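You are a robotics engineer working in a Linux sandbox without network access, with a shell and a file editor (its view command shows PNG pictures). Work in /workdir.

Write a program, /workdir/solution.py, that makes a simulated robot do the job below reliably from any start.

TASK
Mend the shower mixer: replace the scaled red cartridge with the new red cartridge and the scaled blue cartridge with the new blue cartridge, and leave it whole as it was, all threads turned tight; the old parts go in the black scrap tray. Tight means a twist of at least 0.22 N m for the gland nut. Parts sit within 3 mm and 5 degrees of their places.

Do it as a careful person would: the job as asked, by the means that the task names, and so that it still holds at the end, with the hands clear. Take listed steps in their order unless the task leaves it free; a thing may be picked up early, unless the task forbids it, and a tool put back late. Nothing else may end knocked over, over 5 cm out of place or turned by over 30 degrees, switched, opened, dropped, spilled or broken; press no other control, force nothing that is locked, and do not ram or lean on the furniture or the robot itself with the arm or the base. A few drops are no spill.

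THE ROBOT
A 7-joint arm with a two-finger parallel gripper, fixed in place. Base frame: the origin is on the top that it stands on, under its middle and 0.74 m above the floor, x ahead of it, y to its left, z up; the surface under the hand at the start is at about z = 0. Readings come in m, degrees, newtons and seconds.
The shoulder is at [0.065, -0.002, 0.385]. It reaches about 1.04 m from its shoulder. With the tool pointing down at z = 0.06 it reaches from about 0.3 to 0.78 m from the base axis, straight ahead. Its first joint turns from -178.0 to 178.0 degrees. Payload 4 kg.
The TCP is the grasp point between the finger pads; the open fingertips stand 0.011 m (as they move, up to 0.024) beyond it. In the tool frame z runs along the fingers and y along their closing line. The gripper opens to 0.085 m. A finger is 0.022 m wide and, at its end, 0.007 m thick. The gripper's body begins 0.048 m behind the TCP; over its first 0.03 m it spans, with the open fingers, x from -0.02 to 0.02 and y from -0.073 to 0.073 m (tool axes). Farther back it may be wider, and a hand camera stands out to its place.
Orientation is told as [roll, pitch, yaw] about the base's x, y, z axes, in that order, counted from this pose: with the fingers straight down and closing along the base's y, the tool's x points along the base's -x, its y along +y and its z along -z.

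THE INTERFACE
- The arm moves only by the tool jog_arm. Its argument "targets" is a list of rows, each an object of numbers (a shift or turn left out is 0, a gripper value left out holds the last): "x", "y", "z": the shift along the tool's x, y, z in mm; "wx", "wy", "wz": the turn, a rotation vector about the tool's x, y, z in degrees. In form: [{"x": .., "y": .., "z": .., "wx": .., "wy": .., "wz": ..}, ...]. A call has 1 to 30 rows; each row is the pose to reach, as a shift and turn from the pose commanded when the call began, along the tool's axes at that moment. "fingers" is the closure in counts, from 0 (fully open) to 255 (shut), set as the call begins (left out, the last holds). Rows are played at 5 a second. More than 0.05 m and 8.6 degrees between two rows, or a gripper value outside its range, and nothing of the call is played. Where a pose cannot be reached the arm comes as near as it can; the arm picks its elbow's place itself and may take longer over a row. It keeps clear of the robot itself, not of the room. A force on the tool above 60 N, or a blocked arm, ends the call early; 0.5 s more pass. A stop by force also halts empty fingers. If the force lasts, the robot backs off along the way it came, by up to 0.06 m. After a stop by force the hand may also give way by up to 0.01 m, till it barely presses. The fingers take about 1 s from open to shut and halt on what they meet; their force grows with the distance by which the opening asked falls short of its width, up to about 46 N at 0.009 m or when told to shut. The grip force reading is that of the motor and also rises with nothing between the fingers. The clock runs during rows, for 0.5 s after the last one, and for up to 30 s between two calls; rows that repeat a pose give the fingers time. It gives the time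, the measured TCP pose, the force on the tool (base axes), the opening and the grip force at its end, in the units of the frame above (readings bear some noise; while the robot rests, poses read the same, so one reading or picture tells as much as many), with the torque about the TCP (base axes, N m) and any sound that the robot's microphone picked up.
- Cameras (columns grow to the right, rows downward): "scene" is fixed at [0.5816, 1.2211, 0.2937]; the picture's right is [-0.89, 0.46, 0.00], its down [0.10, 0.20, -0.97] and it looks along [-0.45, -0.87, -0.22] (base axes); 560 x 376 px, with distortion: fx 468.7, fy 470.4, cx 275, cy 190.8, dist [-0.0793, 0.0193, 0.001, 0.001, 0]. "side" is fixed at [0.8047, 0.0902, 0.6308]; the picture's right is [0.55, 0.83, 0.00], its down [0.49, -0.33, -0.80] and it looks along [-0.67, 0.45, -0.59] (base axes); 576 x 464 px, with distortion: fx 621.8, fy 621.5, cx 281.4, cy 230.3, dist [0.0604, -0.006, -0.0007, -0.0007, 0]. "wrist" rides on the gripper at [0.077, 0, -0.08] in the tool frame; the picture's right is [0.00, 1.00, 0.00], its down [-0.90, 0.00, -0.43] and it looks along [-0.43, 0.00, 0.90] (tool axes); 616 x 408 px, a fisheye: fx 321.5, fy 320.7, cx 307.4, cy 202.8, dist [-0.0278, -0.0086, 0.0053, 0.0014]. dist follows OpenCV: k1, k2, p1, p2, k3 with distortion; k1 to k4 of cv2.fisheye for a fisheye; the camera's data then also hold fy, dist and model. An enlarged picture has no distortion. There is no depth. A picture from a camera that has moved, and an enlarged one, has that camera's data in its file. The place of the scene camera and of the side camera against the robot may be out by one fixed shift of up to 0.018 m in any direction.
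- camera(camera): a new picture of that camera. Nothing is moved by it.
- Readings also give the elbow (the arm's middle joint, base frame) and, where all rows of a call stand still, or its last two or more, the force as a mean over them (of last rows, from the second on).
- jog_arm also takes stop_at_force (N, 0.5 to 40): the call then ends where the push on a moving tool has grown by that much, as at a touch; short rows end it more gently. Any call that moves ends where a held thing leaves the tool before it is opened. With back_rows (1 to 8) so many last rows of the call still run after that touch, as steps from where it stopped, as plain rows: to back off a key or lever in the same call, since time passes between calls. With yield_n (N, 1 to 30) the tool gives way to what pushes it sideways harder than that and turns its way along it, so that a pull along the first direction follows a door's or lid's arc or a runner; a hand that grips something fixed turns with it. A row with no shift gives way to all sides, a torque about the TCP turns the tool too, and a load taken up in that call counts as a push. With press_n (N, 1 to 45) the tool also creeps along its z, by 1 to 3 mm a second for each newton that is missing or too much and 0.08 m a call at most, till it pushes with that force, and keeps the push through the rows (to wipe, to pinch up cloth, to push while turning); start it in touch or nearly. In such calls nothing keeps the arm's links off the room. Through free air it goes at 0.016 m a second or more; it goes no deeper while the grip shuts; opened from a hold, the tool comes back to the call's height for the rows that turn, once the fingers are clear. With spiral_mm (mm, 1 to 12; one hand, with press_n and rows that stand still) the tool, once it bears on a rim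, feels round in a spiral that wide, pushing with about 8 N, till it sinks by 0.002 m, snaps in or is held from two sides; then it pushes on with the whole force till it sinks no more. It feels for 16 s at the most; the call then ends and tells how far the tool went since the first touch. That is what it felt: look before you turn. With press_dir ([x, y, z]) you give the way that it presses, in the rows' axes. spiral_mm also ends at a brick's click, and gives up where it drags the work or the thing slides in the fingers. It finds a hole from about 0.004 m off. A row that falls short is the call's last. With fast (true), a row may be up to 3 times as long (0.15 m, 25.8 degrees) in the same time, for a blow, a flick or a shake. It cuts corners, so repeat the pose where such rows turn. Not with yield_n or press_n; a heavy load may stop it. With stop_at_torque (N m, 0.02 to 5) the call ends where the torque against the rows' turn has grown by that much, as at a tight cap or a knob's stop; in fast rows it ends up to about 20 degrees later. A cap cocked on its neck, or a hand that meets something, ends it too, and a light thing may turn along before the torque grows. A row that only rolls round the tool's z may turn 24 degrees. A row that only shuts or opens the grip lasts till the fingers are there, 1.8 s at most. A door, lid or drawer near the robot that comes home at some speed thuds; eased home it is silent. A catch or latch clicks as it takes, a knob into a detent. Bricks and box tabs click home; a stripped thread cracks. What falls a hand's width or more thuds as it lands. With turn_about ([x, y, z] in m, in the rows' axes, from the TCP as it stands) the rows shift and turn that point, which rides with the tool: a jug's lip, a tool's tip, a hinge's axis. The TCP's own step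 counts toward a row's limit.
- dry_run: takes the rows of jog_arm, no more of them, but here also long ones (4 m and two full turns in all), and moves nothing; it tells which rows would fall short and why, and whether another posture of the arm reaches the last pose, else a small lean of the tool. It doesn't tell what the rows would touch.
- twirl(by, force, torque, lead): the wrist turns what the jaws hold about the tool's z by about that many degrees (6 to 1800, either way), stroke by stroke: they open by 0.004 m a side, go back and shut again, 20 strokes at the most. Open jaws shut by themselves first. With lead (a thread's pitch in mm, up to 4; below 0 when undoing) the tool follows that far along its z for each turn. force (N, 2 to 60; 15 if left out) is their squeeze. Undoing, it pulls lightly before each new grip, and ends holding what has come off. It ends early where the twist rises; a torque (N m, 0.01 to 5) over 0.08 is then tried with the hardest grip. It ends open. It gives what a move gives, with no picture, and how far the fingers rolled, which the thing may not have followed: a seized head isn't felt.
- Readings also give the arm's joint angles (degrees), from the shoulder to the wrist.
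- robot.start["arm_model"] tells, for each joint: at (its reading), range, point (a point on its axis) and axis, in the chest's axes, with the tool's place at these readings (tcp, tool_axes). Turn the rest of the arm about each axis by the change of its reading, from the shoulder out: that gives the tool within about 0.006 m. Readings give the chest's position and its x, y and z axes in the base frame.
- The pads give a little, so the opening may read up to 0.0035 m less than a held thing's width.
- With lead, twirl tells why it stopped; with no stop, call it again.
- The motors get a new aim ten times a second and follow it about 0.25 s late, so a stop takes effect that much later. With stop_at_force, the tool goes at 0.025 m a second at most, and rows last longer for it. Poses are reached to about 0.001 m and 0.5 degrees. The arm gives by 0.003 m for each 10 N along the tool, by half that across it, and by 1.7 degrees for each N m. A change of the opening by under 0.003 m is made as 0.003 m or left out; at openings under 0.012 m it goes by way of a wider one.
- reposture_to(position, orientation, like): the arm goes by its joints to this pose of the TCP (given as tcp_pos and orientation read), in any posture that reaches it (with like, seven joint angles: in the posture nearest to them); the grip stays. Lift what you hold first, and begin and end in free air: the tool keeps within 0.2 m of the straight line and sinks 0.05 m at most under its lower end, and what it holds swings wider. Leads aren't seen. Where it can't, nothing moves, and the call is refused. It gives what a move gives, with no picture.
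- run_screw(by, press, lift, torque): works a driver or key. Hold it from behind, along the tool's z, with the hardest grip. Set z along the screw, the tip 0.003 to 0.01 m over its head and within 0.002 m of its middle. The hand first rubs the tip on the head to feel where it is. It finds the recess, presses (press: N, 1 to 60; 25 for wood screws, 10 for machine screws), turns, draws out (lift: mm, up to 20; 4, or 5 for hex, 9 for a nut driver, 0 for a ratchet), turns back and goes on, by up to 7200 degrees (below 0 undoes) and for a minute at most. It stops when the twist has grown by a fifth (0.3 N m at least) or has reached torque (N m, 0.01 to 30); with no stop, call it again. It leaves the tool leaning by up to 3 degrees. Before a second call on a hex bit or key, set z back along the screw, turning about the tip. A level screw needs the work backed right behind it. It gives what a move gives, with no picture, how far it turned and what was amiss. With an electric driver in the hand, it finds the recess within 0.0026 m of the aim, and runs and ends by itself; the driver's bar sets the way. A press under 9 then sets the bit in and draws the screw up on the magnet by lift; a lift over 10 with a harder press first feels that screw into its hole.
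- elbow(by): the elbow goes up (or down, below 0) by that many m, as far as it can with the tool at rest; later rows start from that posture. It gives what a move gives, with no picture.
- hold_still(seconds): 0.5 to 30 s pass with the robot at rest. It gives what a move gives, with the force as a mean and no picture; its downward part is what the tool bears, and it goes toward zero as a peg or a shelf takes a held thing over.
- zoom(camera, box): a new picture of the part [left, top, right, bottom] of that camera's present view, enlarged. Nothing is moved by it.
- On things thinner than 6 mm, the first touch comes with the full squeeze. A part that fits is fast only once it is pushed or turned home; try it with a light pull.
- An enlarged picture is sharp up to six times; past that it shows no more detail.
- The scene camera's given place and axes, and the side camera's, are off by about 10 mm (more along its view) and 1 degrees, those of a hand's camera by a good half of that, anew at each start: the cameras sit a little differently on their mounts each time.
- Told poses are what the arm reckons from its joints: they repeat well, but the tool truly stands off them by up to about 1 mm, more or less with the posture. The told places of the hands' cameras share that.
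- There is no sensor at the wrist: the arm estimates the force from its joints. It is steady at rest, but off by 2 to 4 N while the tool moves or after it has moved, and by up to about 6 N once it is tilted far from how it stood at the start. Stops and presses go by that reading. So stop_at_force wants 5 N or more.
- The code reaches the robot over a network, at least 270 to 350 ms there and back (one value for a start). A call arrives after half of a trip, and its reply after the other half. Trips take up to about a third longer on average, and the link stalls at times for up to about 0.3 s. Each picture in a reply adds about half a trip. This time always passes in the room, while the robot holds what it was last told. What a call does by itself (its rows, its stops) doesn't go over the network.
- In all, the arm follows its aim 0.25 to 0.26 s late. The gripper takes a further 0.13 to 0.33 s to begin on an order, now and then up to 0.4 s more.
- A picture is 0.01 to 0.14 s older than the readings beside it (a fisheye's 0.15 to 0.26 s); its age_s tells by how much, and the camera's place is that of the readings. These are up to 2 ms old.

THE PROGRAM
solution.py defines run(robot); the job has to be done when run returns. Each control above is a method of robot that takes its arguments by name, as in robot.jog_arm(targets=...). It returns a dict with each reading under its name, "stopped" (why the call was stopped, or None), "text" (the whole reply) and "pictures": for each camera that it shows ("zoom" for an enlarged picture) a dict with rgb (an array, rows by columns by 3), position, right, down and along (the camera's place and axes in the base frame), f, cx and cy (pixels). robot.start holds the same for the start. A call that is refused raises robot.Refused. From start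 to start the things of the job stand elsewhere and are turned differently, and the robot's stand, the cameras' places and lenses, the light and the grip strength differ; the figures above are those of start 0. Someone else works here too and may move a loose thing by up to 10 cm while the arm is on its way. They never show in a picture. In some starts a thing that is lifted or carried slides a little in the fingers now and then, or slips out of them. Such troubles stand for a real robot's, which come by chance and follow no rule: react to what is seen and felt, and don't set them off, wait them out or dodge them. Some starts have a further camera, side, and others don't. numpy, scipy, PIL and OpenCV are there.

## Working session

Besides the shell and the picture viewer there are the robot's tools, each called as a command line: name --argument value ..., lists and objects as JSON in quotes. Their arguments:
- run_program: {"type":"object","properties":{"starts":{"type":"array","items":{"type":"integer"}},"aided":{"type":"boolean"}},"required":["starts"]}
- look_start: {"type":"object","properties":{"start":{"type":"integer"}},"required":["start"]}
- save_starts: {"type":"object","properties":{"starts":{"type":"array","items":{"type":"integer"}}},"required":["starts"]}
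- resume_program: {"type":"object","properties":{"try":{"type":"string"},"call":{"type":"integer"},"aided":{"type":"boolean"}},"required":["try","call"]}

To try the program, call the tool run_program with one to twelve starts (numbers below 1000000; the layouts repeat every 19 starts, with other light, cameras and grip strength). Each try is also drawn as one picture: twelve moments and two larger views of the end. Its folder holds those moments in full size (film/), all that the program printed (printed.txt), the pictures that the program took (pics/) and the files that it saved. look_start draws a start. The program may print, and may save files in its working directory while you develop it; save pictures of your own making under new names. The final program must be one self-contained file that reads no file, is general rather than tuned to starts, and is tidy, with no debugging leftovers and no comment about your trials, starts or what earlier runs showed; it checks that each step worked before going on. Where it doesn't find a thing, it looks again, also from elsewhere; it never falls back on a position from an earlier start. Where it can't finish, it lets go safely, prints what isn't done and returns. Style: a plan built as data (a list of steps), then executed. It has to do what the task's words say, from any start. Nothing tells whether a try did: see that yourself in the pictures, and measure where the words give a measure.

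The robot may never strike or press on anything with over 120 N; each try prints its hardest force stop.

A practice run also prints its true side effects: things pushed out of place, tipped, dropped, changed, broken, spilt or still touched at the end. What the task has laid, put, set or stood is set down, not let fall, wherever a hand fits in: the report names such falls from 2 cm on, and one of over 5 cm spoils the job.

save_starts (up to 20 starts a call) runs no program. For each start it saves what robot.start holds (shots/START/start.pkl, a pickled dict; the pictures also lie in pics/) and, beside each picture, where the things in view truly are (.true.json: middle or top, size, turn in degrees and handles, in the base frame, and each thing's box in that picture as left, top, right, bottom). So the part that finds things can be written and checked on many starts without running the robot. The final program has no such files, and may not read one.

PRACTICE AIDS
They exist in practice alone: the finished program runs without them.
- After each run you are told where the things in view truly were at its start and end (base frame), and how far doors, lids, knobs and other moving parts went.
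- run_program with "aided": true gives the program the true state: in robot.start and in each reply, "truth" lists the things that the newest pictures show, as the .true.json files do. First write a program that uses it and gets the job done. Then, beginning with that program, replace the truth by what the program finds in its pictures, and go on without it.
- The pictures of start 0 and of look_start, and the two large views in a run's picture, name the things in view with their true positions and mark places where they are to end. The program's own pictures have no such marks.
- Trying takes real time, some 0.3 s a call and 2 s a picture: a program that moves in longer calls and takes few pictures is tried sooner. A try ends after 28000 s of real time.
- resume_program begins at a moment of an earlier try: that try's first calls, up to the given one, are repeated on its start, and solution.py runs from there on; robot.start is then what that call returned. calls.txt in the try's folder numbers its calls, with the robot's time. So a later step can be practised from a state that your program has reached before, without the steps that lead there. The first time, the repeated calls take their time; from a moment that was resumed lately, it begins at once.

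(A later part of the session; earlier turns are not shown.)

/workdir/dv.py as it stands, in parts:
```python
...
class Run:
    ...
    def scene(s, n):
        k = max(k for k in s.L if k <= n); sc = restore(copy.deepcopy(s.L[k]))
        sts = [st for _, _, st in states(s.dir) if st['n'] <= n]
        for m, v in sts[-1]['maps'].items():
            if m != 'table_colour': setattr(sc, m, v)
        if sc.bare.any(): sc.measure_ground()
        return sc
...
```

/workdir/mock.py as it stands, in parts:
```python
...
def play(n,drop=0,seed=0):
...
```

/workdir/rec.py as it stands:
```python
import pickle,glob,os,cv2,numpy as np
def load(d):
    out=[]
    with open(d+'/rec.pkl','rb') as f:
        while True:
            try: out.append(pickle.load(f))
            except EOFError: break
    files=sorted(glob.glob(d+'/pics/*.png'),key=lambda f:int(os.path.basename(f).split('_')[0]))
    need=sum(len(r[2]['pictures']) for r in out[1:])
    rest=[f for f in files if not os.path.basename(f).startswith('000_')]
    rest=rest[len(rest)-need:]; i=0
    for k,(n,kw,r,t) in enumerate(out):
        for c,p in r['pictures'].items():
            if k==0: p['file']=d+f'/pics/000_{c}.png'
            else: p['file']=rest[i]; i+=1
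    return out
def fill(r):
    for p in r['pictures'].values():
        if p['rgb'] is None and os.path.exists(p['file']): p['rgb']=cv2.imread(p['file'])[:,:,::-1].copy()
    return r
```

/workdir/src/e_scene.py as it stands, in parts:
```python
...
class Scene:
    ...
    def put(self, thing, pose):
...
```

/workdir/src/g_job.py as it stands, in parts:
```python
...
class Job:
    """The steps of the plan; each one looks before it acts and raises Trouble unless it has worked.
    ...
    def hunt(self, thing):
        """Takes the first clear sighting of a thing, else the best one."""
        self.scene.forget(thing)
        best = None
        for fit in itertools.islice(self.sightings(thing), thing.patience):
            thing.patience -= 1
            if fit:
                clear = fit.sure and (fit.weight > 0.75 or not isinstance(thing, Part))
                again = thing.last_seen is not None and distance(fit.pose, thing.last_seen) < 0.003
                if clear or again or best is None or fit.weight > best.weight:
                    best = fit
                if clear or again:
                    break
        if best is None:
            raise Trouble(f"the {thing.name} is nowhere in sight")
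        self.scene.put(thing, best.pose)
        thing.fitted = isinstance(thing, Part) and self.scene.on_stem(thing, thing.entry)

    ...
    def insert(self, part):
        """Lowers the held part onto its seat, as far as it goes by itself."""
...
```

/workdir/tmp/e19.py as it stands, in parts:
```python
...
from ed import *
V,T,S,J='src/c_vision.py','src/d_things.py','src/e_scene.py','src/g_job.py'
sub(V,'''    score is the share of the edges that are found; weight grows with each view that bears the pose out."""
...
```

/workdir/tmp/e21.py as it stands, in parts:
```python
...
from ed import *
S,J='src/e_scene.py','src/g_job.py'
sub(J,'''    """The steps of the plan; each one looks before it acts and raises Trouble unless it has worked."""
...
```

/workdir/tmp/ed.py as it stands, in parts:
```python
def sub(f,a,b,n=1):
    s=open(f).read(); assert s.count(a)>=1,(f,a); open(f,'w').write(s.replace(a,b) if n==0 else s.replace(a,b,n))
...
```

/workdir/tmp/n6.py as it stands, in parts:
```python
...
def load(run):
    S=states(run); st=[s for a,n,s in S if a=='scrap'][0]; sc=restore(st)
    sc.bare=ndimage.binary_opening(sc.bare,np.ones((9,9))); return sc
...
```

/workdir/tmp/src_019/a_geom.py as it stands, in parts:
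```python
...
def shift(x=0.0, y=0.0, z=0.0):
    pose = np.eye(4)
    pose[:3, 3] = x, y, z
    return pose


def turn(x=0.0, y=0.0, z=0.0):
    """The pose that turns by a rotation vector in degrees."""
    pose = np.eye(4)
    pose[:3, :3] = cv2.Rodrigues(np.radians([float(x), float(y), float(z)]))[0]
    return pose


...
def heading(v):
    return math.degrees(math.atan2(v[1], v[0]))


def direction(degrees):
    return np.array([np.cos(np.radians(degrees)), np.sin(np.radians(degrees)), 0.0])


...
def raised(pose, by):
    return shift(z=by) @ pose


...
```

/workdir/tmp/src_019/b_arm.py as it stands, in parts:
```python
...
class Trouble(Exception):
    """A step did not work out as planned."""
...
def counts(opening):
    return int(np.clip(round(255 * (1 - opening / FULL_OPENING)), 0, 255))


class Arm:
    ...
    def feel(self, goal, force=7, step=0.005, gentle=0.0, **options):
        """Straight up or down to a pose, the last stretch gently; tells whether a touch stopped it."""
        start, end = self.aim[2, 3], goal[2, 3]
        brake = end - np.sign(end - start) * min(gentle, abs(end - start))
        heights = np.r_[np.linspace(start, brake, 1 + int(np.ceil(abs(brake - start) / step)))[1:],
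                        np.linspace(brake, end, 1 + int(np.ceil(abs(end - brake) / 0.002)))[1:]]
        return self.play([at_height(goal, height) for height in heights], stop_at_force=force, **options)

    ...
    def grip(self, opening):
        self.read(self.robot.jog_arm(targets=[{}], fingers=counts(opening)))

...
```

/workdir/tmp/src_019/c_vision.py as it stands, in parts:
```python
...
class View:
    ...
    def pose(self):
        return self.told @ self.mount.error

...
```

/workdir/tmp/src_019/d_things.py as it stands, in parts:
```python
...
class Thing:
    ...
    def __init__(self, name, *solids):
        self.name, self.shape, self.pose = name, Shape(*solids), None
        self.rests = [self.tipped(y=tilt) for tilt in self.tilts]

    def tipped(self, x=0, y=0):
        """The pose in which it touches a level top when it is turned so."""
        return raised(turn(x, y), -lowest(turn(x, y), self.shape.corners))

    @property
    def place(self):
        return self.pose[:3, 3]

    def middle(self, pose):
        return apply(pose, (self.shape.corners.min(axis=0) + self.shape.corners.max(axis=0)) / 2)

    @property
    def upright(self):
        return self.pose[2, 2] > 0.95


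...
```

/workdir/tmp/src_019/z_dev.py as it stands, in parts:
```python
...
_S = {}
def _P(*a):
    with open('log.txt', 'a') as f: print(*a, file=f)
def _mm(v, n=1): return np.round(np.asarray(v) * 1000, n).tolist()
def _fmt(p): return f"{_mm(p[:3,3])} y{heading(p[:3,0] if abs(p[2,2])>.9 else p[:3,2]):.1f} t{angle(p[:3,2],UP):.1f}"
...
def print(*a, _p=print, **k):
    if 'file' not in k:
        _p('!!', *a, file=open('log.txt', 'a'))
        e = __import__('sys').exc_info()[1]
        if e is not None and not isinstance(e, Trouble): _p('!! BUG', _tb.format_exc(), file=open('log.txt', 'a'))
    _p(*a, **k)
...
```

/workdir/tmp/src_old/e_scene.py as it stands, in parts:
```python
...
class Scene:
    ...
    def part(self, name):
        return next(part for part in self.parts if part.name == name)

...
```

```bash
cd /workdir && python3 - <<'E'
import sys; sys.path.insert(0,'tmp')
from ed import *
J='src/g_job.py'
sub(J,'''        self.scene.put(thing, best.pose)
        thing.fitted =''','''        self.scene.put(thing, thing.turned_as_before(best.pose))
        thing.fitted =''')
sub('src/d_things.py','''    @property
    def upright(self):
        return self.pose[2, 2] > 0.95
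''','''    @property
    def upright(self):
        return self.pose[2, 2] > 0.95

    def turned_as_before(self, pose):
        """The pose; a round thing that still stands upright is taken to have kept its turn."""
        if self.symmetry or self.last_seen is None or min(pose[2, 2], self.last_seen[2, 2]) < 0.95:
            return pose
        return pose @ turn(z=heading(self.last_seen[:3, 0]) - heading(pose[:3, 0]))
''')
E
cat > src/y_slide.py <<'E'


def _rng(): return _S.setdefault('rng', np.random.default_rng(int(abs(_S['r'].start['pictures']['wrist']['rgb'].astype(int).sum()))))
_grasp = Job.grasp
def _grasp2(job, part, targets, roll=None):
    _grasp(job, part, targets, roll)
    done = _S.setdefault('slid', set())
    key = (part.name, part.fitted)
    if key in done or not part.upright or part.fitted and isinstance(part, Nut): return
    done.add(key)
    if _rng().random() < (0.6 if isinstance(part, Cartridge) else 0.3):
        most = {Cartridge: 0.023, Handle: 0.018, Nut: 0.012, Plate: 0.005}[type(part)]
        s = most * _rng().uniform(0.4, 1)
        _P('  SLIDE', part.name, round(s * 1000, 1))
        job.arm.grip(part.opening); job.arm.feel(raised(job.arm.aim, s)); job.arm.grip(0)
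Job.grasp = _grasp2
_carry = Job.carry
def _carry2(job, *a, **k):
    r = _carry(job, *a, **k)
    done = _S.setdefault('dropped', set())
    if job.held.name.startswith('scaled') and job.held.name not in done:
        done.add(job.held.name)
        if _rng().random() < 0.5:
            _P('  DROP', job.held.name, _fmt(job.arm.aim @ job.grip))
            job.arm.play([shift(*_rng().normal(0, 0.008, 2)) @ job.arm.aim], fast=True, fingers=counts(job.arm.gap + 0.006)); job.arm.grip(0)
            raise Trouble('dropped on purpose')
    return r
Job.carry = _carry2
_attempt3 = Job.attempt
def _attempt4(job, action, name):
    s = job.scene
    if action in ('remove', 'scrap', 'fit', 'tighten', 'inspect') and _rng().random() < 0.15:
        thing = s.tray if action in ('scrap', 'inspect') and _rng().random() < 0.7 else s.mixer
        d = direction(_rng().uniform(0, 360)) * _rng().uniform(0.03, 0.1); yaw = _rng().uniform(-20, 20)
        _P('  MOVED', thing.name, _mm(d), round(yaw))
        s.put(thing, shift(*d) @ thing.pose @ turn(z=yaw))
    return _attempt3(job, action, name)
Job.attempt = _attempt4
E
./build.sh src/y_slide.py && timeout 300 python3 -u mock.py q 0.02 3 4 2>&1 | tail -20
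```

```text
2046 solution.py
     down cover plate [323.9 416.1  95. ] yaw -45.0 tilt 90.0 lean 45
   DROP cover plate [199.2 310.6  10. ] yaw 43.0 tilt 180.0 0.34 66
remove cover plate: the load slipped
Not done: remove cover plate; remove red gland nut; scrap scaled red cartridge; fit new red cartridge; fit red gland nut; tighten red gland nut; remove blue gland nut; scrap scaled blue cartridge; fit new blue cartridge; fit blue gland nut; tighten blue gland nut; fit cover plate; fit red handle; fit blue handle; inspect scrap tray; inspect mixer
3 t 714 calls 199 pics 76 cpu 100 worst [np.float64(0.045), 9, 155] ['cover plate', 'red handle', 'scaled red cartridge', 'new red cartridge', 'blue handle', 'scaled blue cartridge', 'new blue cartridge']
   DROP cover plate [592.6 335.8  10. ] yaw 40.7 tilt 180.0 0.63 32
fit cover plate: the load slipped
     down cover plate [672.5 232.5  10. ] yaw -162.3 tilt 180.0 lean 0
     down cover plate [549.9 236.8  95. ] yaw -60.0 tilt 90.0 lean 60
   DROP cover plate [593.4 310.3  10. ] yaw 175.9 tilt 180.0 0.62 30
fit cover plate: the load slipped
   DROP cover plate [730.8 398.6  10. ] yaw -57.8 tilt 180.0 0.78 31
fit cover plate: the load slipped
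fit cover plate: there is no way to take the cover plate
fit cover plate: there is no way to take the cover plate
fit cover plate: there is no way to take the cover plate
fit cover plate: there is no way to take the cover plate
fit cover plate: there is no way to take the cover plate
Not done: fit cover plate; fit red handle; fit blue handle; inspect scrap tray; inspect mixer
4 t 922 calls 294 pics 87 cpu 37 worst [np.float64(0.025), 9, 150] ['cover plate', 'red handle', 'blue handle']
```

run_program --starts '[612,631,633,634,636,638,641,645]' --aided true

```text
start 612: the program ran to its end; ended at 1267 s after 454 calls; force stops 0; side effects: mixer red old was dropped, not set down; picture: runs/020_start612/film.png
truly, at the start (base frame, m): shower mixer body middle [0.588, 0.11, 0.03], turned -177.0 degrees; new red cartridge middle [0.888, -0.033, 0.043], turned -58.0 degrees; new blue cartridge middle [0.841, 0.011, 0.043], turned -120.0 degrees; cover plate middle [0.588, 0.11, 0.076], turned -177.0 degrees; gland nut middle [0.638, 0.113, 0.06], turned -177.0 degrees; red topped handle middle [0.638, 0.113, 0.101], turned -177.0 degrees; gland nut middle [0.538, 0.107, 0.06], turned -177.0 degrees; blue topped handle middle [0.538, 0.107, 0.101], turned -177.0 degrees; black scrap tray top [0.378, 0.215, 0.004], turned 145.0 degrees; scrap tray middle [0.378, 0.215, 0.014], turned 145.0 degrees; mixer leaflet middle [0.5, -0.177, 0.133], turned 127.0 degrees
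truly, at the end (base frame, m): shower mixer body middle [0.588, 0.11, 0.03], turned -177.0 degrees; new red cartridge middle [0.638, 0.112, 0.075], turned -111.0 degrees; new blue cartridge middle [0.538, 0.107, 0.075], turned -162.0 degrees; cover plate middle [0.588, 0.109, 0.076], turned -177.0 degrees; gland nut middle [0.638, 0.113, 0.06], turned -39.0 degrees; red topped handle middle [0.638, 0.113, 0.101], turned -176.0 degrees; gland nut middle [0.538, 0.107, 0.06], turned -24.0 degrees; blue topped handle middle [0.538, 0.107, 0.101], turned -177.0 degrees; scaled red cartridge middle [0.357, 0.228, 0.015], turned -38.0 degrees; scaled blue cartridge middle [0.399, 0.201, 0.039], turned -150.0 degrees; black scrap tray top [0.378, 0.215, 0.004], turned 145.0 degrees; mixer leaflet middle [0.5, -0.177, 0.133], turned 127.0 degrees; scrap tray middle [0.378, 0.215, 0.014], turned 145.0 degrees
truly, parts that move: brown carton back bottom flap turns from 90 (shut) to 0 (open) degrees: 0 at the start, 0 to 0 on the way, 0 at the end; brown carton front bottom flap turns from 90 (shut) to 0 (open) degrees: 0 at the start, 0 to 0 on the way, 0 at the end; brown carton left bottom flap turns from 90 (shut) to 0 (open) degrees: 0 at the start, 0 to 0 on the way, 0 at the end
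remove red handle: the load slipped
scrap scaled red cartridge: dropped on purpose
fit new red cartridge: the new red cartridge does not go on
scrap scaled blue cartridge: something is in the way of the scaled blue cartridge
fit new blue cartridge: the new blue cartridge does not go on
fit red handle: something is in the way of the red handle
The mixer is mended.

start 631: the program ran to its end; ended at 1025 s after 392 calls; force stops 0; side effects: mixer red old was dropped, not set down; picture: runs/020_start631/film.png
truly, at the start (base frame, m): shower mixer body middle [0.588, 0.11, 0.03], turned -177.0 degrees; new red cartridge middle [0.888, -0.033, 0.043], turned -58.0 degrees; new blue cartridge middle [0.841, 0.011, 0.043], turned -120.0 degrees; cover plate middle [0.588, 0.11, 0.076], turned -177.0 degrees; gland nut middle [0.638, 0.113, 0.06], turned -177.0 degrees; red topped handle middle [0.638, 0.113, 0.101], turned -177.0 degrees; gland nut middle [0.538, 0.107, 0.06], turned -177.0 degrees; blue topped handle middle [0.538, 0.107, 0.101], turned -177.0 degrees; black scrap tray top [0.378, 0.215, 0.004], turned 145.0 degrees; mixer leaflet middle [0.5, -0.176, 0.133], turned 127.0 degrees; cartridge board middle [0.823, -0.072, 0.01], turned 134.0 degrees; scrap tray middle [0.378, 0.215, 0.014], turned 145.0 degrees
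truly, at the end (base frame, m): shower mixer body middle [0.588, 0.11, 0.03], turned -177.0 degrees; new red cartridge middle [0.638, 0.113, 0.075], turned -85.0 degrees; new blue cartridge middle [0.538, 0.107, 0.075], turned 30.0 degrees; cover plate middle [0.588, 0.111, 0.076], turned -177.0 degrees; gland nut middle [0.638, 0.113, 0.06], turned -23.0 degrees; red topped handle middle [0.638, 0.113, 0.101], turned -177.0 degrees; gland nut middle [0.538, 0.107, 0.06], turned -25.0 degrees; blue topped handle middle [0.538, 0.107, 0.101], turned -177.0 degrees; scaled red cartridge middle [0.359, 0.231, 0.015], turned 4.0 degrees; scaled blue cartridge middle [0.398, 0.2, 0.039], turned -150.0 degrees; black scrap tray top [0.378, 0.215, 0.004], turned 145.0 degrees; mixer leaflet middle [0.5, -0.176, 0.133], turned 127.0 degrees; scrap tray middle [0.378, 0.215, 0.014], turned 145.0 degrees
truly, parts that move: brown carton back bottom flap turns from 90 (shut) to 0 (open) degrees: 0 at the start, 0 to 0 on the way, 0 at the end; brown carton right bottom flap turns from 90 (shut) to 0 (open) degrees: -0 at the start, -0 to -0 on the way, -0 at the end
scrap scaled red cartridge: dropped on purpose
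fit new blue cartridge: the new blue cartridge does not go on
The mixer is mended.

start 633: the program ran to its end; ended at 920 s after 359 calls; force stops 0; side effects: none; picture: runs/020_start633/film.png
truly, at the start (base frame, m): shower mixer body middle [0.414, 0.533, 0.03], turned 36.0 degrees; new red cartridge middle [0.521, 0.165, 0.043], turned -132.0 degrees; new blue cartridge middle [0.537, 0.267, 0.043], turned 98.0 degrees; cover plate middle [0.414, 0.533, 0.076], turned 36.0 degrees; gland nut middle [0.374, 0.504, 0.06], turned 36.0 degrees; red topped handle middle [0.374, 0.504, 0.101], turned 36.0 degrees; gland nut middle [0.455, 0.562, 0.06], turned 36.0 degrees; blue topped handle middle [0.455, 0.562, 0.101], turned 36.0 degrees; black scrap tray top [0.389, 0.775, 0.004], turned 85.0 degrees; cartridge board middle [0.41, 0.196, 0.01], turned 97.0 degrees
truly, at the end (base frame, m): shower mixer body middle [0.414, 0.533, 0.03], turned 36.0 degrees; new red cartridge middle [0.374, 0.504, 0.075], turned -96.0 degrees; new blue cartridge middle [0.455, 0.562, 0.075], turned 118.0 degrees; cover plate middle [0.414, 0.533, 0.076], turned 36.0 degrees; gland nut middle [0.374, 0.504, 0.06], turned 173.0 degrees; red topped handle middle [0.374, 0.504, 0.101], turned 41.0 degrees; gland nut middle [0.455, 0.562, 0.06], turned 176.0 degrees; blue topped handle middle [0.455, 0.562, 0.101], turned 36.0 degrees; scaled red cartridge middle [0.387, 0.747, 0.039], turned 90.0 degrees; scaled blue cartridge middle [0.39, 0.795, 0.039], turned 90.0 degrees; black scrap tray top [0.389, 0.775, 0.004], turned 85.0 degrees; mixer leaflet middle [0.062, 0.553, 0.133], turned 101.0 degrees; cartridge board middle [0.41, 0.196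, 0.01], turned 97.0 degrees
truly, parts that move: brown carton back bottom flap turns from 90 (shut) to 0 (open) degrees: 0 at the start, 0 to 0 on the way, 0 at the end; brown carton left wall turns from 90 (shut) to 0 (open) degrees: 2 at the start, 2 to 2 on the way, 2 at the end; brown carton front bottom flap turns from 90 (shut) to 0 (open) degrees: 0 at the start, 0 to 0 on the way, 0 at the end; brown carton left bottom flap turns from 90 (shut) to 0 (open) degrees: 0 at the start, 0 to 0 on the way, 0 at the end
The mixer is mended.

start 634: the program ran to its end; ended at 1118 s after 438 calls; force stops 0; side effects: mixer red old was dropped, not set down; mixer blue old was dropped, not set down; picture: runs/020_start634/film.png
truly, at the start (base frame, m): shower mixer body middle [0.339, 0.412, 0.03], turned 75.0 degrees; new red cartridge middle [0.346, 0.109, 0.043], turned 165.0 degrees; new blue cartridge middle [0.289, 0.174, 0.043], turned -67.0 degrees; cover plate middle [0.339, 0.412, 0.076], turned 75.0 degrees; gland nut middle [0.326, 0.364, 0.06], turned 75.0 degrees; red topped handle middle [0.326, 0.364, 0.101], turned 75.0 degrees; gland nut middle [0.352, 0.461, 0.06], turned 75.0 degrees; blue topped handle middle [0.352, 0.461, 0.101], turned 75.0 degrees; black scrap tray top [0.282, 0.661, 0.004], turned 71.0 degrees; mixer leaflet middle [-0.059, 0.445, 0.133], turned 107.0 degrees
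truly, at the end (base frame, m): shower mixer body middle [0.34, 0.413, 0.03], turned 75.0 degrees; new red cartridge middle [0.326, 0.365, 0.075], turned -165.0 degrees; new blue cartridge middle [0.352, 0.462, 0.075], turned -61.0 degrees; cover plate middle [0.339, 0.414, 0.076], turned 75.0 degrees; gland nut middle [0.326, 0.365, 0.06], turned -146.0 degrees; red topped handle middle [0.326, 0.365, 0.101], turned 75.0 degrees; gland nut middle [0.353, 0.462, 0.06], turned -166.0 degrees; blue topped handle middle [0.353, 0.462, 0.101], turned 75.0 degrees; scaled red cartridge middle [0.272, 0.639, 0.039], turned 108.0 degrees; scaled blue cartridge middle [0.287, 0.688, 0.039], turned -80.0 degrees; black scrap tray top [0.282, 0.661, 0.004], turned 71.0 degrees; scrap tray middle [0.282, 0.661, 0.014], turned 71.0 degrees
survey mixer: stopped in row 2: the arm was blocked (arm near the robot's body); the commanded pose is now the measured one
survey mixer: stopped in row 2: the arm was blocked (arm near the robot's body); the commanded pose is now the measured one
survey mixer: stopped in row 2: the arm was blocked (arm near the robot's body); the commanded pose is now the measured one
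survey mixer: stopped in row 2: the arm was blocked (arm near the robot's body); the commanded pose is now the measured one
survey mixer: stopped in row 1: the arm was blocked (arm near the robot's body); the commanded pose is now the measured one
survey mixer: stopped in row 5: the arm was blocked (arm near the robot's body); the commanded pose is now the measured one
scrap scaled red cartridge: dropped on purpose
fit red gland nut: the load slipped
scrap scaled blue cartridge: dropped on purpose
The mixer is mended.

start 636: the program ran to its end; ended at 1573 s after 585 calls; force stops 0; side effects: none; picture: runs/020_start636/film.png
truly, at the start (base frame, m): shower mixer body middle [0.324, 0.459, 0.03], turned 70.0 degrees; new red cartridge middle [0.433, 0.183, 0.043], turned 14.0 degrees; new blue cartridge middle [0.479, 0.281, 0.035], turned 112.0 degrees; cover plate middle [0.324, 0.459, 0.076], turned 70.0 degrees; gland nut middle [0.307, 0.412, 0.06], turned 70.0 degrees; red topped handle middle [0.307, 0.412, 0.101], turned 70.0 degrees; gland nut middle [0.341, 0.506, 0.06], turned 70.0 degrees; blue topped handle middle [0.341, 0.506, 0.101], turned 70.0 degrees; black scrap tray top [0.333, 0.69, 0.004], turned 62.0 degrees; mixer leaflet middle [0.002, 0.562, 0.133], turned 87.0 degrees
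truly, at the end (base frame, m): shower mixer body middle [0.324, 0.459, 0.03], turned 70.0 degrees; new red cartridge middle [0.307, 0.412, 0.075], turned 54.0 degrees; new blue cartridge middle [0.479, 0.281, 0.035], turned 112.0 degrees; cover plate middle [0.207, 0.519, 0.005], turned 75.0 degrees; gland nut middle [0.307, 0.412, 0.06], turned -136.0 degrees; red topped handle middle [0.433, 0.383, 0.018], turned 60.0 degrees; gland nut middle [0.162, 0.337, 0.011], turned -120.0 degrees; blue topped handle middle [0.447, 0.473, 0.018], turned 60.0 degrees; scaled red cartridge middle [0.322, 0.667, 0.039], turned 90.0 degrees; scaled blue cartridge middle [0.222, 0.669, 0.035], turned -141.0 degrees; black scrap tray top [0.333, 0.69, 0.004], turned 62.0 degrees; mixer leaflet middle [0.002, 0.562, 0.133], turned 87.0 degrees; scrap tray middle [0.333, 0.69, 0.014], turned 62.0 degrees
scrap scaled blue cartridge: dropped on purpose
scrap scaled blue cartridge: the scaled blue cartridge can't be put down in this grip
scrap scaled blue cartridge: no grip on the scaled blue cartridge suits its place
scrap scaled blue cartridge: no grip on the scaled blue cartridge suits its place
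scrap scaled blue cartridge: no grip on the scaled blue cartridge suits its place
scrap scaled blue cartridge: no grip on the scaled blue cartridge suits its place
scrap scaled blue cartridge: no grip on the scaled blue cartridge suits its place
scrap scaled blue cartridge: no grip on the scaled blue cartridge suits its place
Not done: scrap scaled blue cartridge; fit new blue cartridge; fit blue gland nut; tighten blue gland nut; fit cover plate; fit red handle; fit blue handle; inspect scrap tray; inspect mixer

start 638: the program ran to its end; ended at 322 s after 174 calls; force stops 0; side effects: mixer knob blue on the floor; picture: runs/020_start638/film.png
truly, at the start (base frame, m): shower mixer body middle [0.162, 0.54, 0.03], turned 87.0 degrees; new red cartridge middle [0.405, 0.179, 0.043], turned 115.0 degrees; new blue cartridge middle [0.422, 0.338, 0.043], turned -118.0 degrees; cover plate middle [0.162, 0.54, 0.076], turned 87.0 degrees; gland nut middle [0.16, 0.49, 0.06], turned 87.0 degrees; red topped handle middle [0.16, 0.49, 0.101], turned 87.0 degrees; gland nut middle [0.164, 0.59, 0.06], turned 87.0 degrees; blue topped handle middle [0.164, 0.59, 0.101], turned 87.0 degrees; black scrap tray top [0.232, 0.763, 0.004], turned 67.0 degrees; mixer leaflet middle [-0.073, 0.55, 0.133], turned 75.0 degrees; iron heat dial middle [-0.535, 0.309, 0.199], turned to 0.0 degrees (shut 0.0, open 270.0); iron middle [-0.52, 0.309, 0.196], turned -180.0 degrees
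truly, at the end (base frame, m): shower mixer body middle [0.162, 0.54, 0.03], turned 87.0 degrees; new red cartridge middle [0.405, 0.179, 0.043], turned 115.0 degrees; new blue cartridge middle [0.424, 0.337, 0.043], turned -115.0 degrees; cover plate middle [0.162, 0.54, 0.076], turned 87.0 degrees; gland nut middle [0.16, 0.49, 0.06], turned 87.0 degrees; red topped handle middle [0.417, 0.503, 0.018], turned 60.0 degrees; gland nut middle [0.164, 0.59, 0.06], turned 87.0 degrees; blue topped handle middle [0.855, -0.074, -0.719], turned 12.0 degrees; scaled red cartridge middle [0.16, 0.49, 0.075], turned 87.0 degrees; scaled blue cartridge middle [0.164, 0.59, 0.075], turned 87.0 degrees; black scrap tray top [0.232, 0.763, 0.004], turned 67.0 degrees; cartridge board middle [0.297, 0.234, 0.01], turned 94.0 degrees
truly, parts that move: iron heat dial turns from 0 (shut) to 270 (open) degrees: 0 at the start, 0 to 0 on the way, 0 at the end
remove blue handle: the scene keeps changing
remove blue handle: the scene keeps changing
remove blue handle: the scene keeps changing
remove blue handle: the scene keeps changing
remove blue handle: the scene keeps changing
remove blue handle: the scene keeps changing
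remove blue handle: the scene keeps changing
remove blue handle: the scene keeps changing
Not done: remove blue handle; remove cover plate; remove red gland nut; scrap scaled red cartridge; fit new red cartridge; fit red gland nut; tighten red gland nut; remove blue gland nut; scrap scaled blue cartridge; fit new blue cartridge; fit blue gland nut; tighten blue gland nut; fit cover plate; fit red handle; fit blue handle; inspect scrap tray; inspect mixer

start 641: the program ran to its end; ended at 487 s after 174 calls; force stops 0; side effects: mixer red old was dropped, not set down; picture: runs/020_start641/film.png
truly, at the start (base frame, m): shower mixer body middle [0.515, 0.489, 0.03], turned 79.0 degrees; new red cartridge middle [0.548, 0.161, 0.043], turned -105.0 degrees; new blue cartridge middle [0.452, 0.269, 0.043], turned -99.0 degrees; cover plate middle [0.515, 0.489, 0.076], turned 79.0 degrees; gland nut middle [0.505, 0.44, 0.06], turned 79.0 degrees; red topped handle middle [0.505, 0.44, 0.101], turned 79.0 degrees; gland nut middle [0.525, 0.538, 0.06], turned 79.0 degrees; blue topped handle middle [0.525, 0.538, 0.101], turned 79.0 degrees; black scrap tray top [0.387, 0.786, 0.004], turned 56.0 degrees; cartridge board middle [0.455, 0.22, 0.01], turned 91.0 degrees
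truly, at the end (base frame, m): shower mixer body middle [0.515, 0.489, 0.03], turned 79.0 degrees; new red cartridge middle [0.548, 0.161, 0.043], turned -105.0 degrees; new blue cartridge middle [0.452, 0.269, 0.043], turned -99.0 degrees; cover plate middle [0.388, 0.562, 0.005], turned 75.0 degrees; gland nut middle [0.268, 0.443, 0.011], turned -105.0 degrees; red topped handle middle [0.357, 0.398, 0.018], turned 90.0 degrees; gland nut middle [0.525, 0.538, 0.06], turned 79.0 degrees; blue topped handle middle [0.268, 0.564, 0.018], turned 105.0 degrees; scaled red cartridge middle [0.589, 0.73, 0.012], turned -110.0 degrees; scaled blue cartridge middle [0.525, 0.538, 0.075], turned 79.0 degrees; black scrap tray top [0.387, 0.786, 0.004], turned 56.0 degrees; mixer leaflet middle [0.073, 0.559, 0.133], turned 78.0 degrees; cartridge board middle [0.455, 0.22, 0.01], turned 91.0 degrees
truly, parts that move: brown carton back bottom flap turns from 90 (shut) to 0 (open) degrees: 0 at the start, 0 to 0 on the way, 0 at the end; brown carton back wall turns from 90 (shut) to 0 (open) degrees: 178 at the start, 178 to 178 on the way, 178 at the end; brown carton right bottom flap turns from 90 (shut) to 0 (open) degrees: -0 at the start, -0 to -0 on the way, -0 at the end; brown carton right wall turns from 90 (shut) to 0 (open) degrees: 2 at the start, 2 to 2 on the way, 2 at the end
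scrap scaled red cartridge: dropped on purpose
scrap scaled red cartridge: there is no way to take the scaled red cartridge
scrap scaled red cartridge: there is no way to take the scaled red cartridge
scrap scaled red cartridge: there is no way to take the scaled red cartridge
scrap scaled red cartridge: there is no way to take the scaled red cartridge
scrap scaled red cartridge: there is no way to take the scaled red cartridge
scrap scaled red cartridge: there is no way to take the scaled red cartridge
scrap scaled red cartridge: there is no way to take the scaled red cartridge
Not done: scrap scaled red cartridge; fit new red cartridge; fit red gland nut; tighten red gland nut; remove blue gland nut; scrap scaled blue cartridge; fit new blue cartridge; fit blue gland nut; tighten blue gland nut; fit cover plate; fit red handle; fit blue handle; inspect scrap tray; inspect mixer

start 645: the program ran to its end; ended at 2047 s after 738 calls; force stops 0; side effects: mixer red old was dropped, not set down; picture: runs/020_start645/film.png
truly, at the start (base frame, m): shower mixer body middle [0.482, 0.525, 0.03], turned 70.0 degrees; new red cartridge middle [0.554, 0.156, 0.043], turned -113.0 degrees; new blue cartridge middle [0.58, 0.234, 0.035], turned 132.0 degrees; cover plate middle [0.482, 0.525, 0.076], turned 70.0 degrees; gland nut middle [0.464, 0.478, 0.06], turned 70.0 degrees; red topped handle middle [0.464, 0.478, 0.101], turned 70.0 degrees; gland nut middle [0.499, 0.572, 0.06], turned 70.0 degrees; blue topped handle middle [0.499, 0.572, 0.101], turned 70.0 degrees; black scrap tray top [0.396, 0.764, 0.004], turned 61.0 degrees; mixer leaflet middle [0.081, 0.632, 0.133], turned 108.0 degrees
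truly, at the end (base frame, m): shower mixer body middle [0.482, 0.525, 0.03], turned 70.0 degrees; new red cartridge middle [0.464, 0.478, 0.075], turned -88.0 degrees; new blue cartridge middle [0.58, 0.234, 0.035], turned 132.0 degrees; cover plate middle [0.327, 0.593, 0.005], turned 120.0 degrees; gland nut middle [0.464, 0.478, 0.06], turned -136.0 degrees; red topped handle middle [0.567, 0.384, 0.018], turned 61.0 degrees; gland nut middle [0.568, 0.458, 0.011], turned -150.0 degrees; blue topped handle middle [0.343, 0.384, 0.018], turned 77.0 degrees; scaled red cartridge middle [0.382, 0.739, 0.039], turned 101.0 degrees; scaled blue cartridge middle [0.419, 0.368, 0.035], turned 35.0 degrees; black scrap tray top [0.396, 0.764, 0.004], turned 61.0 degrees; cartridge board middle [0.417, 0.211, 0.01], turned 89.0 degrees
truly, parts that move: brown carton back bottom flap turns from 90 (shut) to 0 (open) degrees: 0 at the start, 0 to 0 on the way, 0 at the end; brown carton right bottom flap turns from 90 (shut) to 0 (open) degrees: -0 at the start, -0 to -0 on the way, -0 at the end; brown carton front bottom flap turns from 90 (shut) to 0 (open) degrees: 0 at the start, 0 to 0 on the way, 0 at the end; brown carton back wall turns from 90 (shut) to 0 (open) degrees: 178 at the start, 178 to 178 on the way, 178 at the end
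remove blue handle: the load slipped
remove cover plate: the load slipped
scrap scaled red cartridge: dropped on purpose
scrap scaled blue cartridge: no grip on the scaled blue cartridge suits its place
scrap scaled blue cartridge: no grip on the scaled blue cartridge suits its place
scrap scaled blue cartridge: no grip on the scaled blue cartridge suits its place
scrap scaled blue cartridge: no grip on the scaled blue cartridge suits its place
scrap scaled blue cartridge: no grip on the scaled blue cartridge suits its place
scrap scaled blue cartridge: no grip on the scaled blue cartridge suits its place
scrap scaled blue cartridge: no grip on the scaled blue cartridge suits its place
scrap scaled blue cartridge: no grip on the scaled blue cartridge suits its place
Not done: scrap scaled blue cartridge; fit new blue cartridge; fit blue gland nut; tighten blue gland nut; fit cover plate; fit red handle; fit blue handle; inspect scrap tray; inspect mixer
```

```bash
cd /workdir; grep -l BUG runs/020_*/log.txt; head -40 runs/020_start634/log.txt | cut -c1-200; head -30 runs/020_start634/calls.txt | cut -c1-200; python3 - <<'E'
import sys; sys.path.insert(0,'.')
from dev import *
R=rec.load('runs/020_start634')
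for i,(n,kw,r,t) in enumerate(R[:28]):
    if 'tcp_pos' in r: print(i,n,len(kw.get('targets',[])),r['tcp_pos'],r['orientation'],r['joint angles'],r['elbow'],r.get('stopped'))
E
```

```text
== survey mixer #0 t0.0 real0
  STOP stopped in row 2: the arm was blocked (arm near the robot's body); the commanded pose is now the measured one
!! survey mixer: stopped in row 2: the arm was blocked (arm near the robot's body); the commanded pose is now the measured one
  feel #2 [40.6, 457.8, 340.2] -> False p[40.3, 457.4, 339.6] roll88 lean0.0 F[0.6, 0.1, -0.6] Tz0.11 gap0.0852
  STOP stopped in row 2: the arm was blocked (arm near the robot's body); the commanded pose is now the measured one
!! survey mixer: stopped in row 2: the arm was blocked (arm near the robot's body); the commanded pose is now the measured one
  feel #4 [40.6, 457.8, 343.4] -> False p[40.4, 457.6, 342.8] roll88 lean0.0 F[0.3, -0.2, 0.7] Tz0.02 gap0.0852
  STOP stopped in row 2: the arm was blocked (arm near the robot's body); the commanded pose is now the measured one
!! survey mixer: stopped in row 2: the arm was blocked (arm near the robot's body); the commanded pose is now the measured one
  feel #6 [40.6, 457.8, 356.0] -> False p[40.2, 457.2, 355.0] roll88 lean0.0 F[1.2, -0.5, 0.0] Tz0.13 gap0.0852
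  STOP stopped in row 2: the arm was blocked (arm near the robot's body); the commanded pose is now the measured one
!! survey mixer: stopped in row 2: the arm was blocked (arm near the robot's body); the commanded pose is now the measured one
  feel #8 [40.6, 457.8, 364.4] -> False p[40.2, 457.1, 363.6] roll88 lean0.0 F[0.3, 0.2, 0.7] Tz-0.05 gap0.0852
  STOP stopped in row 1: the arm was blocked (arm near the robot's body); the commanded pose is now the measured one
!! survey mixer: stopped in row 1: the arm was blocked (arm near the robot's body); the commanded pose is now the measured one
  feel #10 [40.6, 457.8, 367.0] -> False p[40.3, 456.8, 366.1] roll88 lean0.0 F[-0.1, 0.6, -1.3] Tz-0.04 gap0.0852
  STOP stopped in row 5: the arm was blocked (arm near the robot's body); the commanded pose is now the measured one
!! survey mixer: stopped in row 5: the arm was blocked (arm near the robot's body); the commanded pose is now the measured one
  feel #13 [87.5, 507.5, 370.7] -> False p[88.1, 506.8, 370.2] roll49 lean9.3 F[0.4, 0.1, -0.7] Tz-0.12 gap0.0852
  look #16 t19.6 p[159.0, 562.0, 360.0] roll0 lean22
  look #18 t22.7 p[395.0, 460.0, 360.0] roll-0 lean22
  look #20 t25.8 p[567.0, 258.0, 361.0] roll-0 lean22
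  look #22 t28.9 p[629.0, -0.0, 361.0] roll-0 lean22
    discover #22 mixer: s0.79 w0.49 n404 [344.5, 407.3, -0.3] y74.0 t0.0  err [5.5, -4.7, -0.3] cpu1
  look #24 t35.6 p[345.0, 407.0, 169.0] roll110 lean0
  look #26 t39.0 p[344.0, 407.0, 171.0] roll-0 lean0
  look #29 t44.9 p[344.0, 407.0, 171.0] roll-110 lean0
    calibrate 0.4766015927586636 [-2.22, 2.38, 1.49, 0.31, -0.54, -0.89] [338.9, 412.3, 0.0] y74.7 t0.0
    calibrate 0.4892103726321155 [-2.17, 2.41, 1.49, 0.32, -0.55, -0.89] [338.9, 412.3, 0.0] y74.7 t0.0
== find scrap tray #29 t44.9 real152
    discover #29 scrap tray: s0.71 w2.50 n646 [280.9, 661.5, -2.8] y71.2 t0.0  err [-1.1, 0.5, -2.8] cpu3
== map_table mixer #29 t44.9 real155
== find new red cartridge #29 t44.9 real155
    discover #29 new red cartridge: s0.80 w1.95 n567 [346.3, 109.1, 7.7] y-0.0 t0.0  err [0.3, 0.1, -0.3] cpu6
== find new blue cartridge #29 t44.9 real161
    discover #29 new blue cartridge: s0.78 w2.36 n599 [289.0, 173.5, 7.9] y-0.0 t0.0  err [0.0, -0.5, -0.1] cpu6
== remove red handle #29 t44.9 real167
  look #31 t65.6 p[326.0, 364.0, 169.0] roll-54 lean0
    track #31 mixer: s0.78 w0.48 n791 [338.7, 412.3, 0.0] y74.6 t0.1 d[-0.1, 0.0, 0.0] r[0.0, 0.0, -0.0] err [-0.3, 0.3, 0.0] cpu0
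    settle #31 red handle: s0.71 w0.41 n218 [325.6, 364.0, 83.1] y74.6 t0.0 d[0.1, 0.0, 0.1] r[-0.0, -0.0, -0.0] err [-0.4, 0.0, 0.1] cpu0
1 1.2 s jog_arm
2 2.5 s hold_still
3 3.6 s jog_arm
4 4.9 s hold_still
5 6.1 s jog_arm
6 7.4 s hold_still
7 8.6 s jog_arm
8 9.9 s hold_still
9 11.0 s jog_arm
10 12.3 s hold_still
11 13.3 s jog_arm
12 15.1 s jog_arm
13 16.4 s hold_still
14 17.4 s jog_arm
15 19.6 s jog_arm
16 19.9 s camera
17 22.7 s jog_arm
18 23.0 s camera
19 25.8 s jog_arm
20 26.1 s camera
21 28.9 s jog_arm
22 29.2 s camera
23 35.6 s jog_arm
24 35.9 s camera
25 39.0 s jog_arm
26 39.3 s camera
27 42.5 s jog_arm
28 44.9 s elbow
29 45.2 s camera
30 65.6 s jog_arm
0 start 0 [0.0406, 0.4578, 0.3386] [0.0, 0.0, 0.0] [87.2, 24.0, -7.5, 89.0, 3.3, 67.2, 84.7] [0.074, 0.17, 0.77] None
1 jog_arm 2 [0.0403, 0.4579, 0.3402] [0.0, 0.0, 0.0] [87.0, 23.9, -7.7, 88.9, 3.4, 67.4, 84.6] [0.0738, 0.1689, 0.7699] stopped in row 2: the arm was blocked (arm near the robot's body); the commanded pose is now the measured one
2 hold_still 0 [0.0403, 0.4574, 0.3396] [0.0, 0.0, 0.0] [87.0, 23.9, -7.7, 88.9, 3.4, 67.4, 84.6] [0.0738, 0.1689, 0.7699] None
3 jog_arm 2 [0.0402, 0.4576, 0.3434] [0.1, 0.0, 0.0] [86.7, 23.7, -8.1, 88.5, 3.5, 67.9, 84.5] [0.0749, 0.1682, 0.77] stopped in row 2: the arm was blocked (arm near the robot's body); the commanded pose is now the measured one
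4 hold_still 0 [0.0404, 0.4576, 0.3428] [0.0, 0.0, 0.0] [86.7, 23.8, -8.1, 88.6, 3.5, 67.9, 84.5] [0.0749, 0.1682, 0.77] None
5 jog_arm 2 [0.0401, 0.4574, 0.356] [0.1, 0.0, 0.0] [86.4, 23.1, -8.6, 87.1, 3.6, 70.0, 84.4] [0.076, 0.163, 0.7718] stopped in row 2: the arm was blocked (arm near the robot's body); the commanded pose is now the measured one
6 hold_still 0 [0.0402, 0.4572, 0.355] [0.0, 0.0, 0.0] [86.4, 23.2, -8.6, 87.2, 3.6, 70.0, 84.4] [0.0758, 0.164, 0.7721] None
7 jog_arm 2 [0.0401, 0.457, 0.3644] [0.0, 0.0, 0.0] [86.2, 22.7, -9.0, 86.1, 3.6, 71.4, 84.3] [0.076, 0.1609, 0.7732] stopped in row 2: the arm was blocked (arm near the robot's body); the commanded pose is now the measured one
8 hold_still 0 [0.0402, 0.4571, 0.3636] [0.0, 0.0, 0.0] [86.2, 22.8, -9.0, 86.1, 3.6, 71.4, 84.3] [0.076, 0.1609, 0.7732] None
9 jog_arm 1 [0.0404, 0.4571, 0.367] [0.1, 0.0, 0.0] [86.0, 22.6, -9.3, 85.8, 3.7, 71.8, 84.2] [0.0772, 0.1599, 0.7741] stopped in row 1: the arm was blocked (arm near the robot's body); the commanded pose is now the measured one
10 hold_still 0 [0.0403, 0.4568, 0.3661] [0.0, 0.0, 0.0] [86.0, 22.7, -9.3, 85.9, 3.7, 71.8, 84.2] [0.0772, 0.1599, 0.7741] None
11 jog_arm 1 [0.0403, 0.4563, 0.3793] [0.0, 0.0, 0.0] [85.8, 22.1, -9.5, 84.3, 3.7, 74.0, 84.3] [0.0772, 0.1559, 0.7749] None
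12 jog_arm 10 [0.0886, 0.507, 0.3703] [7.0, 6.3, -44.1] [85.6, 22.2, -1.3, 86.1, 0.5, 62.3, 48.5] [0.077, 0.1581, 0.774] stopped in row 5: the arm was blocked (arm near the robot's body); the commanded pose is now the measured one
13 hold_still 0 [0.0881, 0.5068, 0.3702] [7.0, 6.2, -43.8] [85.7, 22.2, -1.4, 86.1, 0.5, 62.4, 48.7] [0.077, 0.1581, 0.774] None
14 jog_arm 1 [0.088, 0.5068, 0.3801] [7.0, 6.2, -43.8] [85.6, 21.8, -1.5, 84.9, 0.5, 64.0, 48.7] [0.0767, 0.1552, 0.776] None
15 jog_arm 7 [0.1591, 0.5615, 0.3596] [-0.1, 22.1, -99.8] [86.3, 23.1, 9.5, 90.7, -6.5, 44.6, 5.8] [0.0761, 0.165, 0.772] None
17 jog_arm 9 [0.395, 0.4601, 0.3604] [-0.2, 22.0, -126.2] [66.2, 23.3, 18.1, 90.8, -11.7, 45.4, 9.6] [0.133, 0.1519, 0.77] None
19 jog_arm 9 [0.567, 0.2585, 0.3606] [-0.1, 22.0, -153.2] [45.0, 24.0, 26.4, 91.0, -16.8, 46.2, 13.6] [0.1871, 0.118, 0.768] None
21 jog_arm 9 [0.6293, -0.0005, 0.3609] [0.0, 22.1, 179.9] [23.0, 24.9, 34.1, 91.3, -21.8, 47.1, 17.9] [0.2281, 0.0641, 0.7648] None
23 jog_arm 20 [0.3446, 0.4072, 0.1687] [-0.2, 0.0, -14.7] [50.0, 41.6, -7.8, 94.0, 7.4, 45.1, 104.1] [0.2429, 0.2098, 0.7] None
25 jog_arm 10 [0.3444, 0.4073, 0.1708] [-0.1, 0.2, -125.2] [72.2, 42.7, 27.8, 95.3, -25.3, 48.1, 21.2] [0.1541, 0.2719, 0.6921] None
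27 jog_arm 10 [0.3445, 0.4071, 0.1697] [-0.1, 0.0, 124.8] [89.9, 55.2, 62.7, 96.0, -54.1, 64.2, -66.3] [0.07, 0.349, 0.6199] None
```

```bash
cd /workdir && sed -n '/== remove blue handle/,$p' runs/020_start638/log.txt | cut -c1-210 | head -60; grep -n 'MOVED\|SLIDE' runs/020_start638/log.txt
```

```text
== remove blue handle #29 t88.0 real303
  look #31 t92.3 p[164.0, 590.0, 169.0] roll-53 lean0
    track #31 mixer: s0.84 w0.54 n597 [162.0, 540.1, 0.5] y87.3 t0.1 d[0.4, 0.3, 0.6] r[-0.0, -0.0, -0.0] err [0.1, 0.1, 0.5] cpu0
    settle #31 blue handle: s0.76 w0.46 n218 [164.6, 590.1, 83.5] y87.3 t0.1 d[0.0, 0.0, 0.0] r[0.0, -0.0, 0.0] err [0.6, 0.1, 0.5] cpu0
  feel #32 [164.6, 590.1, 110.5] -> False p[164.6, 590.5, 110.2] roll-53 lean0.1 F[1.9, -0.1, 1.6] Tz0.06 gap0.0585
    heard pop
  feel #34 [164.6, 590.1, 171.8] -> False p[164.9, 590.7, 172.5] roll-53 lean0.1 F[0.2, 0.0, -1.5] Tz-0.03 gap0.0414
  look #36 t106.0 p[267.0, 398.0, 172.0] roll-48 lean0
    in_hand #36 blue handle: s0.84 w0.54 n133 [266.7, 397.7, 144.5] y74.9 t0.1 d[-0.4, 0.3, -0.6] r[-0.0, 0.1, -0.0] err [-0.3, 0.8, 1.5] cpu0
    bare True [267.5, 397.5, 0.0] y75.0 t0.0
  look #38 t109.1 p[373.0, 412.0, 172.0] roll-53 lean0
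    in_hand #38 blue handle: s0.80 w0.50 n133 [372.8, 412.6, 144.4] y60.1 t0.1 d[-0.1, -0.3, 0.1] r[-0.1, 0.1, 0.0] err [-0.2, 0.6, 1.4] cpu0
    bare True [372.5, 412.5, 0.0] y60.0 t0.0
  look #40 t112.2 p[268.0, 397.0, 172.0] roll-47 lean0
    in_hand #40 blue handle: s0.86 w0.56 n134 [267.4, 397.3, 144.4] y74.8 t0.3 d[0.2, -0.1, -0.6] r[0.0, -0.1, -0.0] err [0.5, 0.3, 0.4] cpu0
    bare True [267.5, 397.5, 0.0] y75.0 t0.0
  look #42 t115.2 p[373.0, 413.0, 173.0] roll-53 lean0
    in_hand #42 blue handle: s0.80 w0.50 n134 [372.5, 413.0, 145.3] y59.9 t0.2 d[-0.1, 0.4, 0.5] r[-0.0, 0.2, 0.0] err [0.5, 0.0, 0.3] cpu0
    bare True [372.5, 412.5, 0.0] y60.0 t0.0
  look #44 t118.4 p[268.0, 397.0, 173.0] roll-47 lean0
    in_hand #44 blue handle: s0.85 w0.55 n134 [267.5, 396.9, 145.2] y75.1 t0.2 d[0.2, -0.4, -0.4] r[0.0, -0.2, -0.0] err [0.5, -0.1, 1.2] cpu0
    bare True [267.5, 397.5, 0.0] y75.0 t0.0
  look #46 t121.5 p[373.0, 412.0, 172.0] roll-53 lean0
    in_hand #46 blue handle: s0.82 w0.52 n134 [372.2, 412.6, 144.9] y59.9 t0.2 d[-0.6, 0.4, 0.1] r[-0.0, 0.0, 0.0] err [0.3, 0.7, 0.9] cpu0
    bare True [372.5, 412.5, 0.0] y60.0 t0.0
  look #48 t124.8 p[268.0, 398.0, 172.0] roll-47 lean0
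    in_hand #48 blue handle: s0.83 w0.53 n134 [267.8, 397.4, 144.5] y75.1 t0.2 d[0.5, -0.3, -0.1] r[0.0, -0.1, -0.0] err [-0.3, 0.3, 0.5] cpu0
    bare True [267.5, 397.5, 0.0] y75.0 t0.0
!! remove blue handle: the scene keeps changing
  feel #50 [268.4, 397.4, 172.7] -> False p[268.1, 397.5, 172.7] roll-47 lean0.3 F[0.5, 1.0, 0.4] Tz0.02 gap0.0414
  look #52 t130.5 p[373.0, 412.0, 173.0] roll-53 lean0
    in_hand #52 blue handle: s0.84 w0.54 n133 [372.4, 412.6, 145.0] y60.0 t0.1 d[-0.2, 0.3, 0.1] r[-0.0, 0.2, 0.0] err [0.5, 0.6, 1.0] cpu0
    bare True [372.5, 412.5, 0.0] y60.0 t0.0
  look #54 t133.6 p[268.0, 398.0, 173.0] roll-47 lean0
    in_hand #54 blue handle: s0.84 w0.54 n134 [267.5, 397.7, 145.3] y74.9 t0.1 d[0.2, -0.0, 0.0] r[0.1, -0.2, -0.0] err [-0.5, 0.7, 1.3] cpu0
    bare True [267.5, 397.5, 0.0] y75.0 t0.0
  look #56 t136.7 p[373.0, 412.0, 173.0] roll-53 lean0
    in_hand #56 blue handle: s0.83 w0.53 n134 [372.7, 412.8, 145.6] y60.1 t0.2 d[0.2, 0.3, 0.0] r[-0.0, 0.1, 0.0] err [-0.3, 0.8, 0.6] cpu0
    bare True [372.5, 412.5, 0.0] y60.0 t0.0
  look #58 t139.9 p[268.0, 397.0, 172.0] roll-48 lean0
    in_hand #58 blue handle: s0.83 w0.53 n133 [267.4, 397.1, 145.1] y74.8 t0.1 d[0.0, -0.2, 0.2] r[0.0, -0.2, -0.0] err [0.4, 0.1, 1.1] cpu0
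    bare True [267.5, 397.5, 0.0] y75.0 t0.0
  look #60 t143.0 p[373.0, 412.0, 173.0] roll-53 lean0
    in_hand #60 blue handle: s0.83 w0.53 n134 [372.3, 412.5, 144.7] y60.2 t0.3 d[0.0, -0.0, -0.7] r[0.0, 0.2, -0.0] err [0.3, 0.6, 0.7] cpu0
    bare True [372.5, 412.5, 0.0] y60.0 t0.0
  look #62 t146.1 p[268.0, 398.0, 173.0] roll-48 lean0
    in_hand #62 blue handle: s0.81 w0.51 n136 [267.1, 397.5, 145.1] y74.8 t0.1 d[-0.2, -0.4, 0.3] r[0.0, -0.0, -0.0] err [0.1, 0.4, 1.1] cpu0
    bare True [267.5, 397.5, 0.0] y75.0 t0.0
  look #64 t149.2 p[373.0, 413.0, 173.0] roll-53 lean0
    in_hand #64 blue handle: s0.83 w0.53 n134 [373.0, 412.9, 145.5] y59.8 t0.2 d[0.1, 0.2, 0.6] r[-0.0, -0.0, -0.0] err [-0.1, -0.1, 1.5] cpu0
    bare True [372.5, 412.5, 0.0] y60.0 t0.0
!! remove blue handle: the scene keeps changing
  feel #65 [373.2, 412.6, 172.7] -> False p[373.2, 412.7, 172.6] roll-53 lean0.4 F[-0.8, -0.2, -0.9] Tz-0.07 gap0.0414
  look #67 t153.7 p[268.0, 397.0, 172.0] roll-47 lean0
    in_hand #67 blue handle: s0.85 w0.55 n133 [267.7, 397.4, 145.0] y74.9 t0.2 d[0.5, 0.1, 0.1] r[0.0, -0.0, -0.0] err [-0.3, 0.4, 1.0] cpu0
    bare True [267.5, 397.5, 0.0] y75.0 t0.0
  look #69 t156.8 p[372.0, 412.0, 172.0] roll-53 lean0
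    in_hand #69 blue handle: s0.83 w0.53 n133 [371.7, 412.7, 144.8] y60.1 t0.1 d[-0.5, 0.2, -0.3] r[-0.0, 0.2, 0.0] err [-0.3, 0.7, 0.8] cpu0
    bare True [372.5, 412.5, 0.0] y60.0 t0.0
  look #71 t159.9 p[268.0, 398.0, 173.0] roll-47 lean0
```

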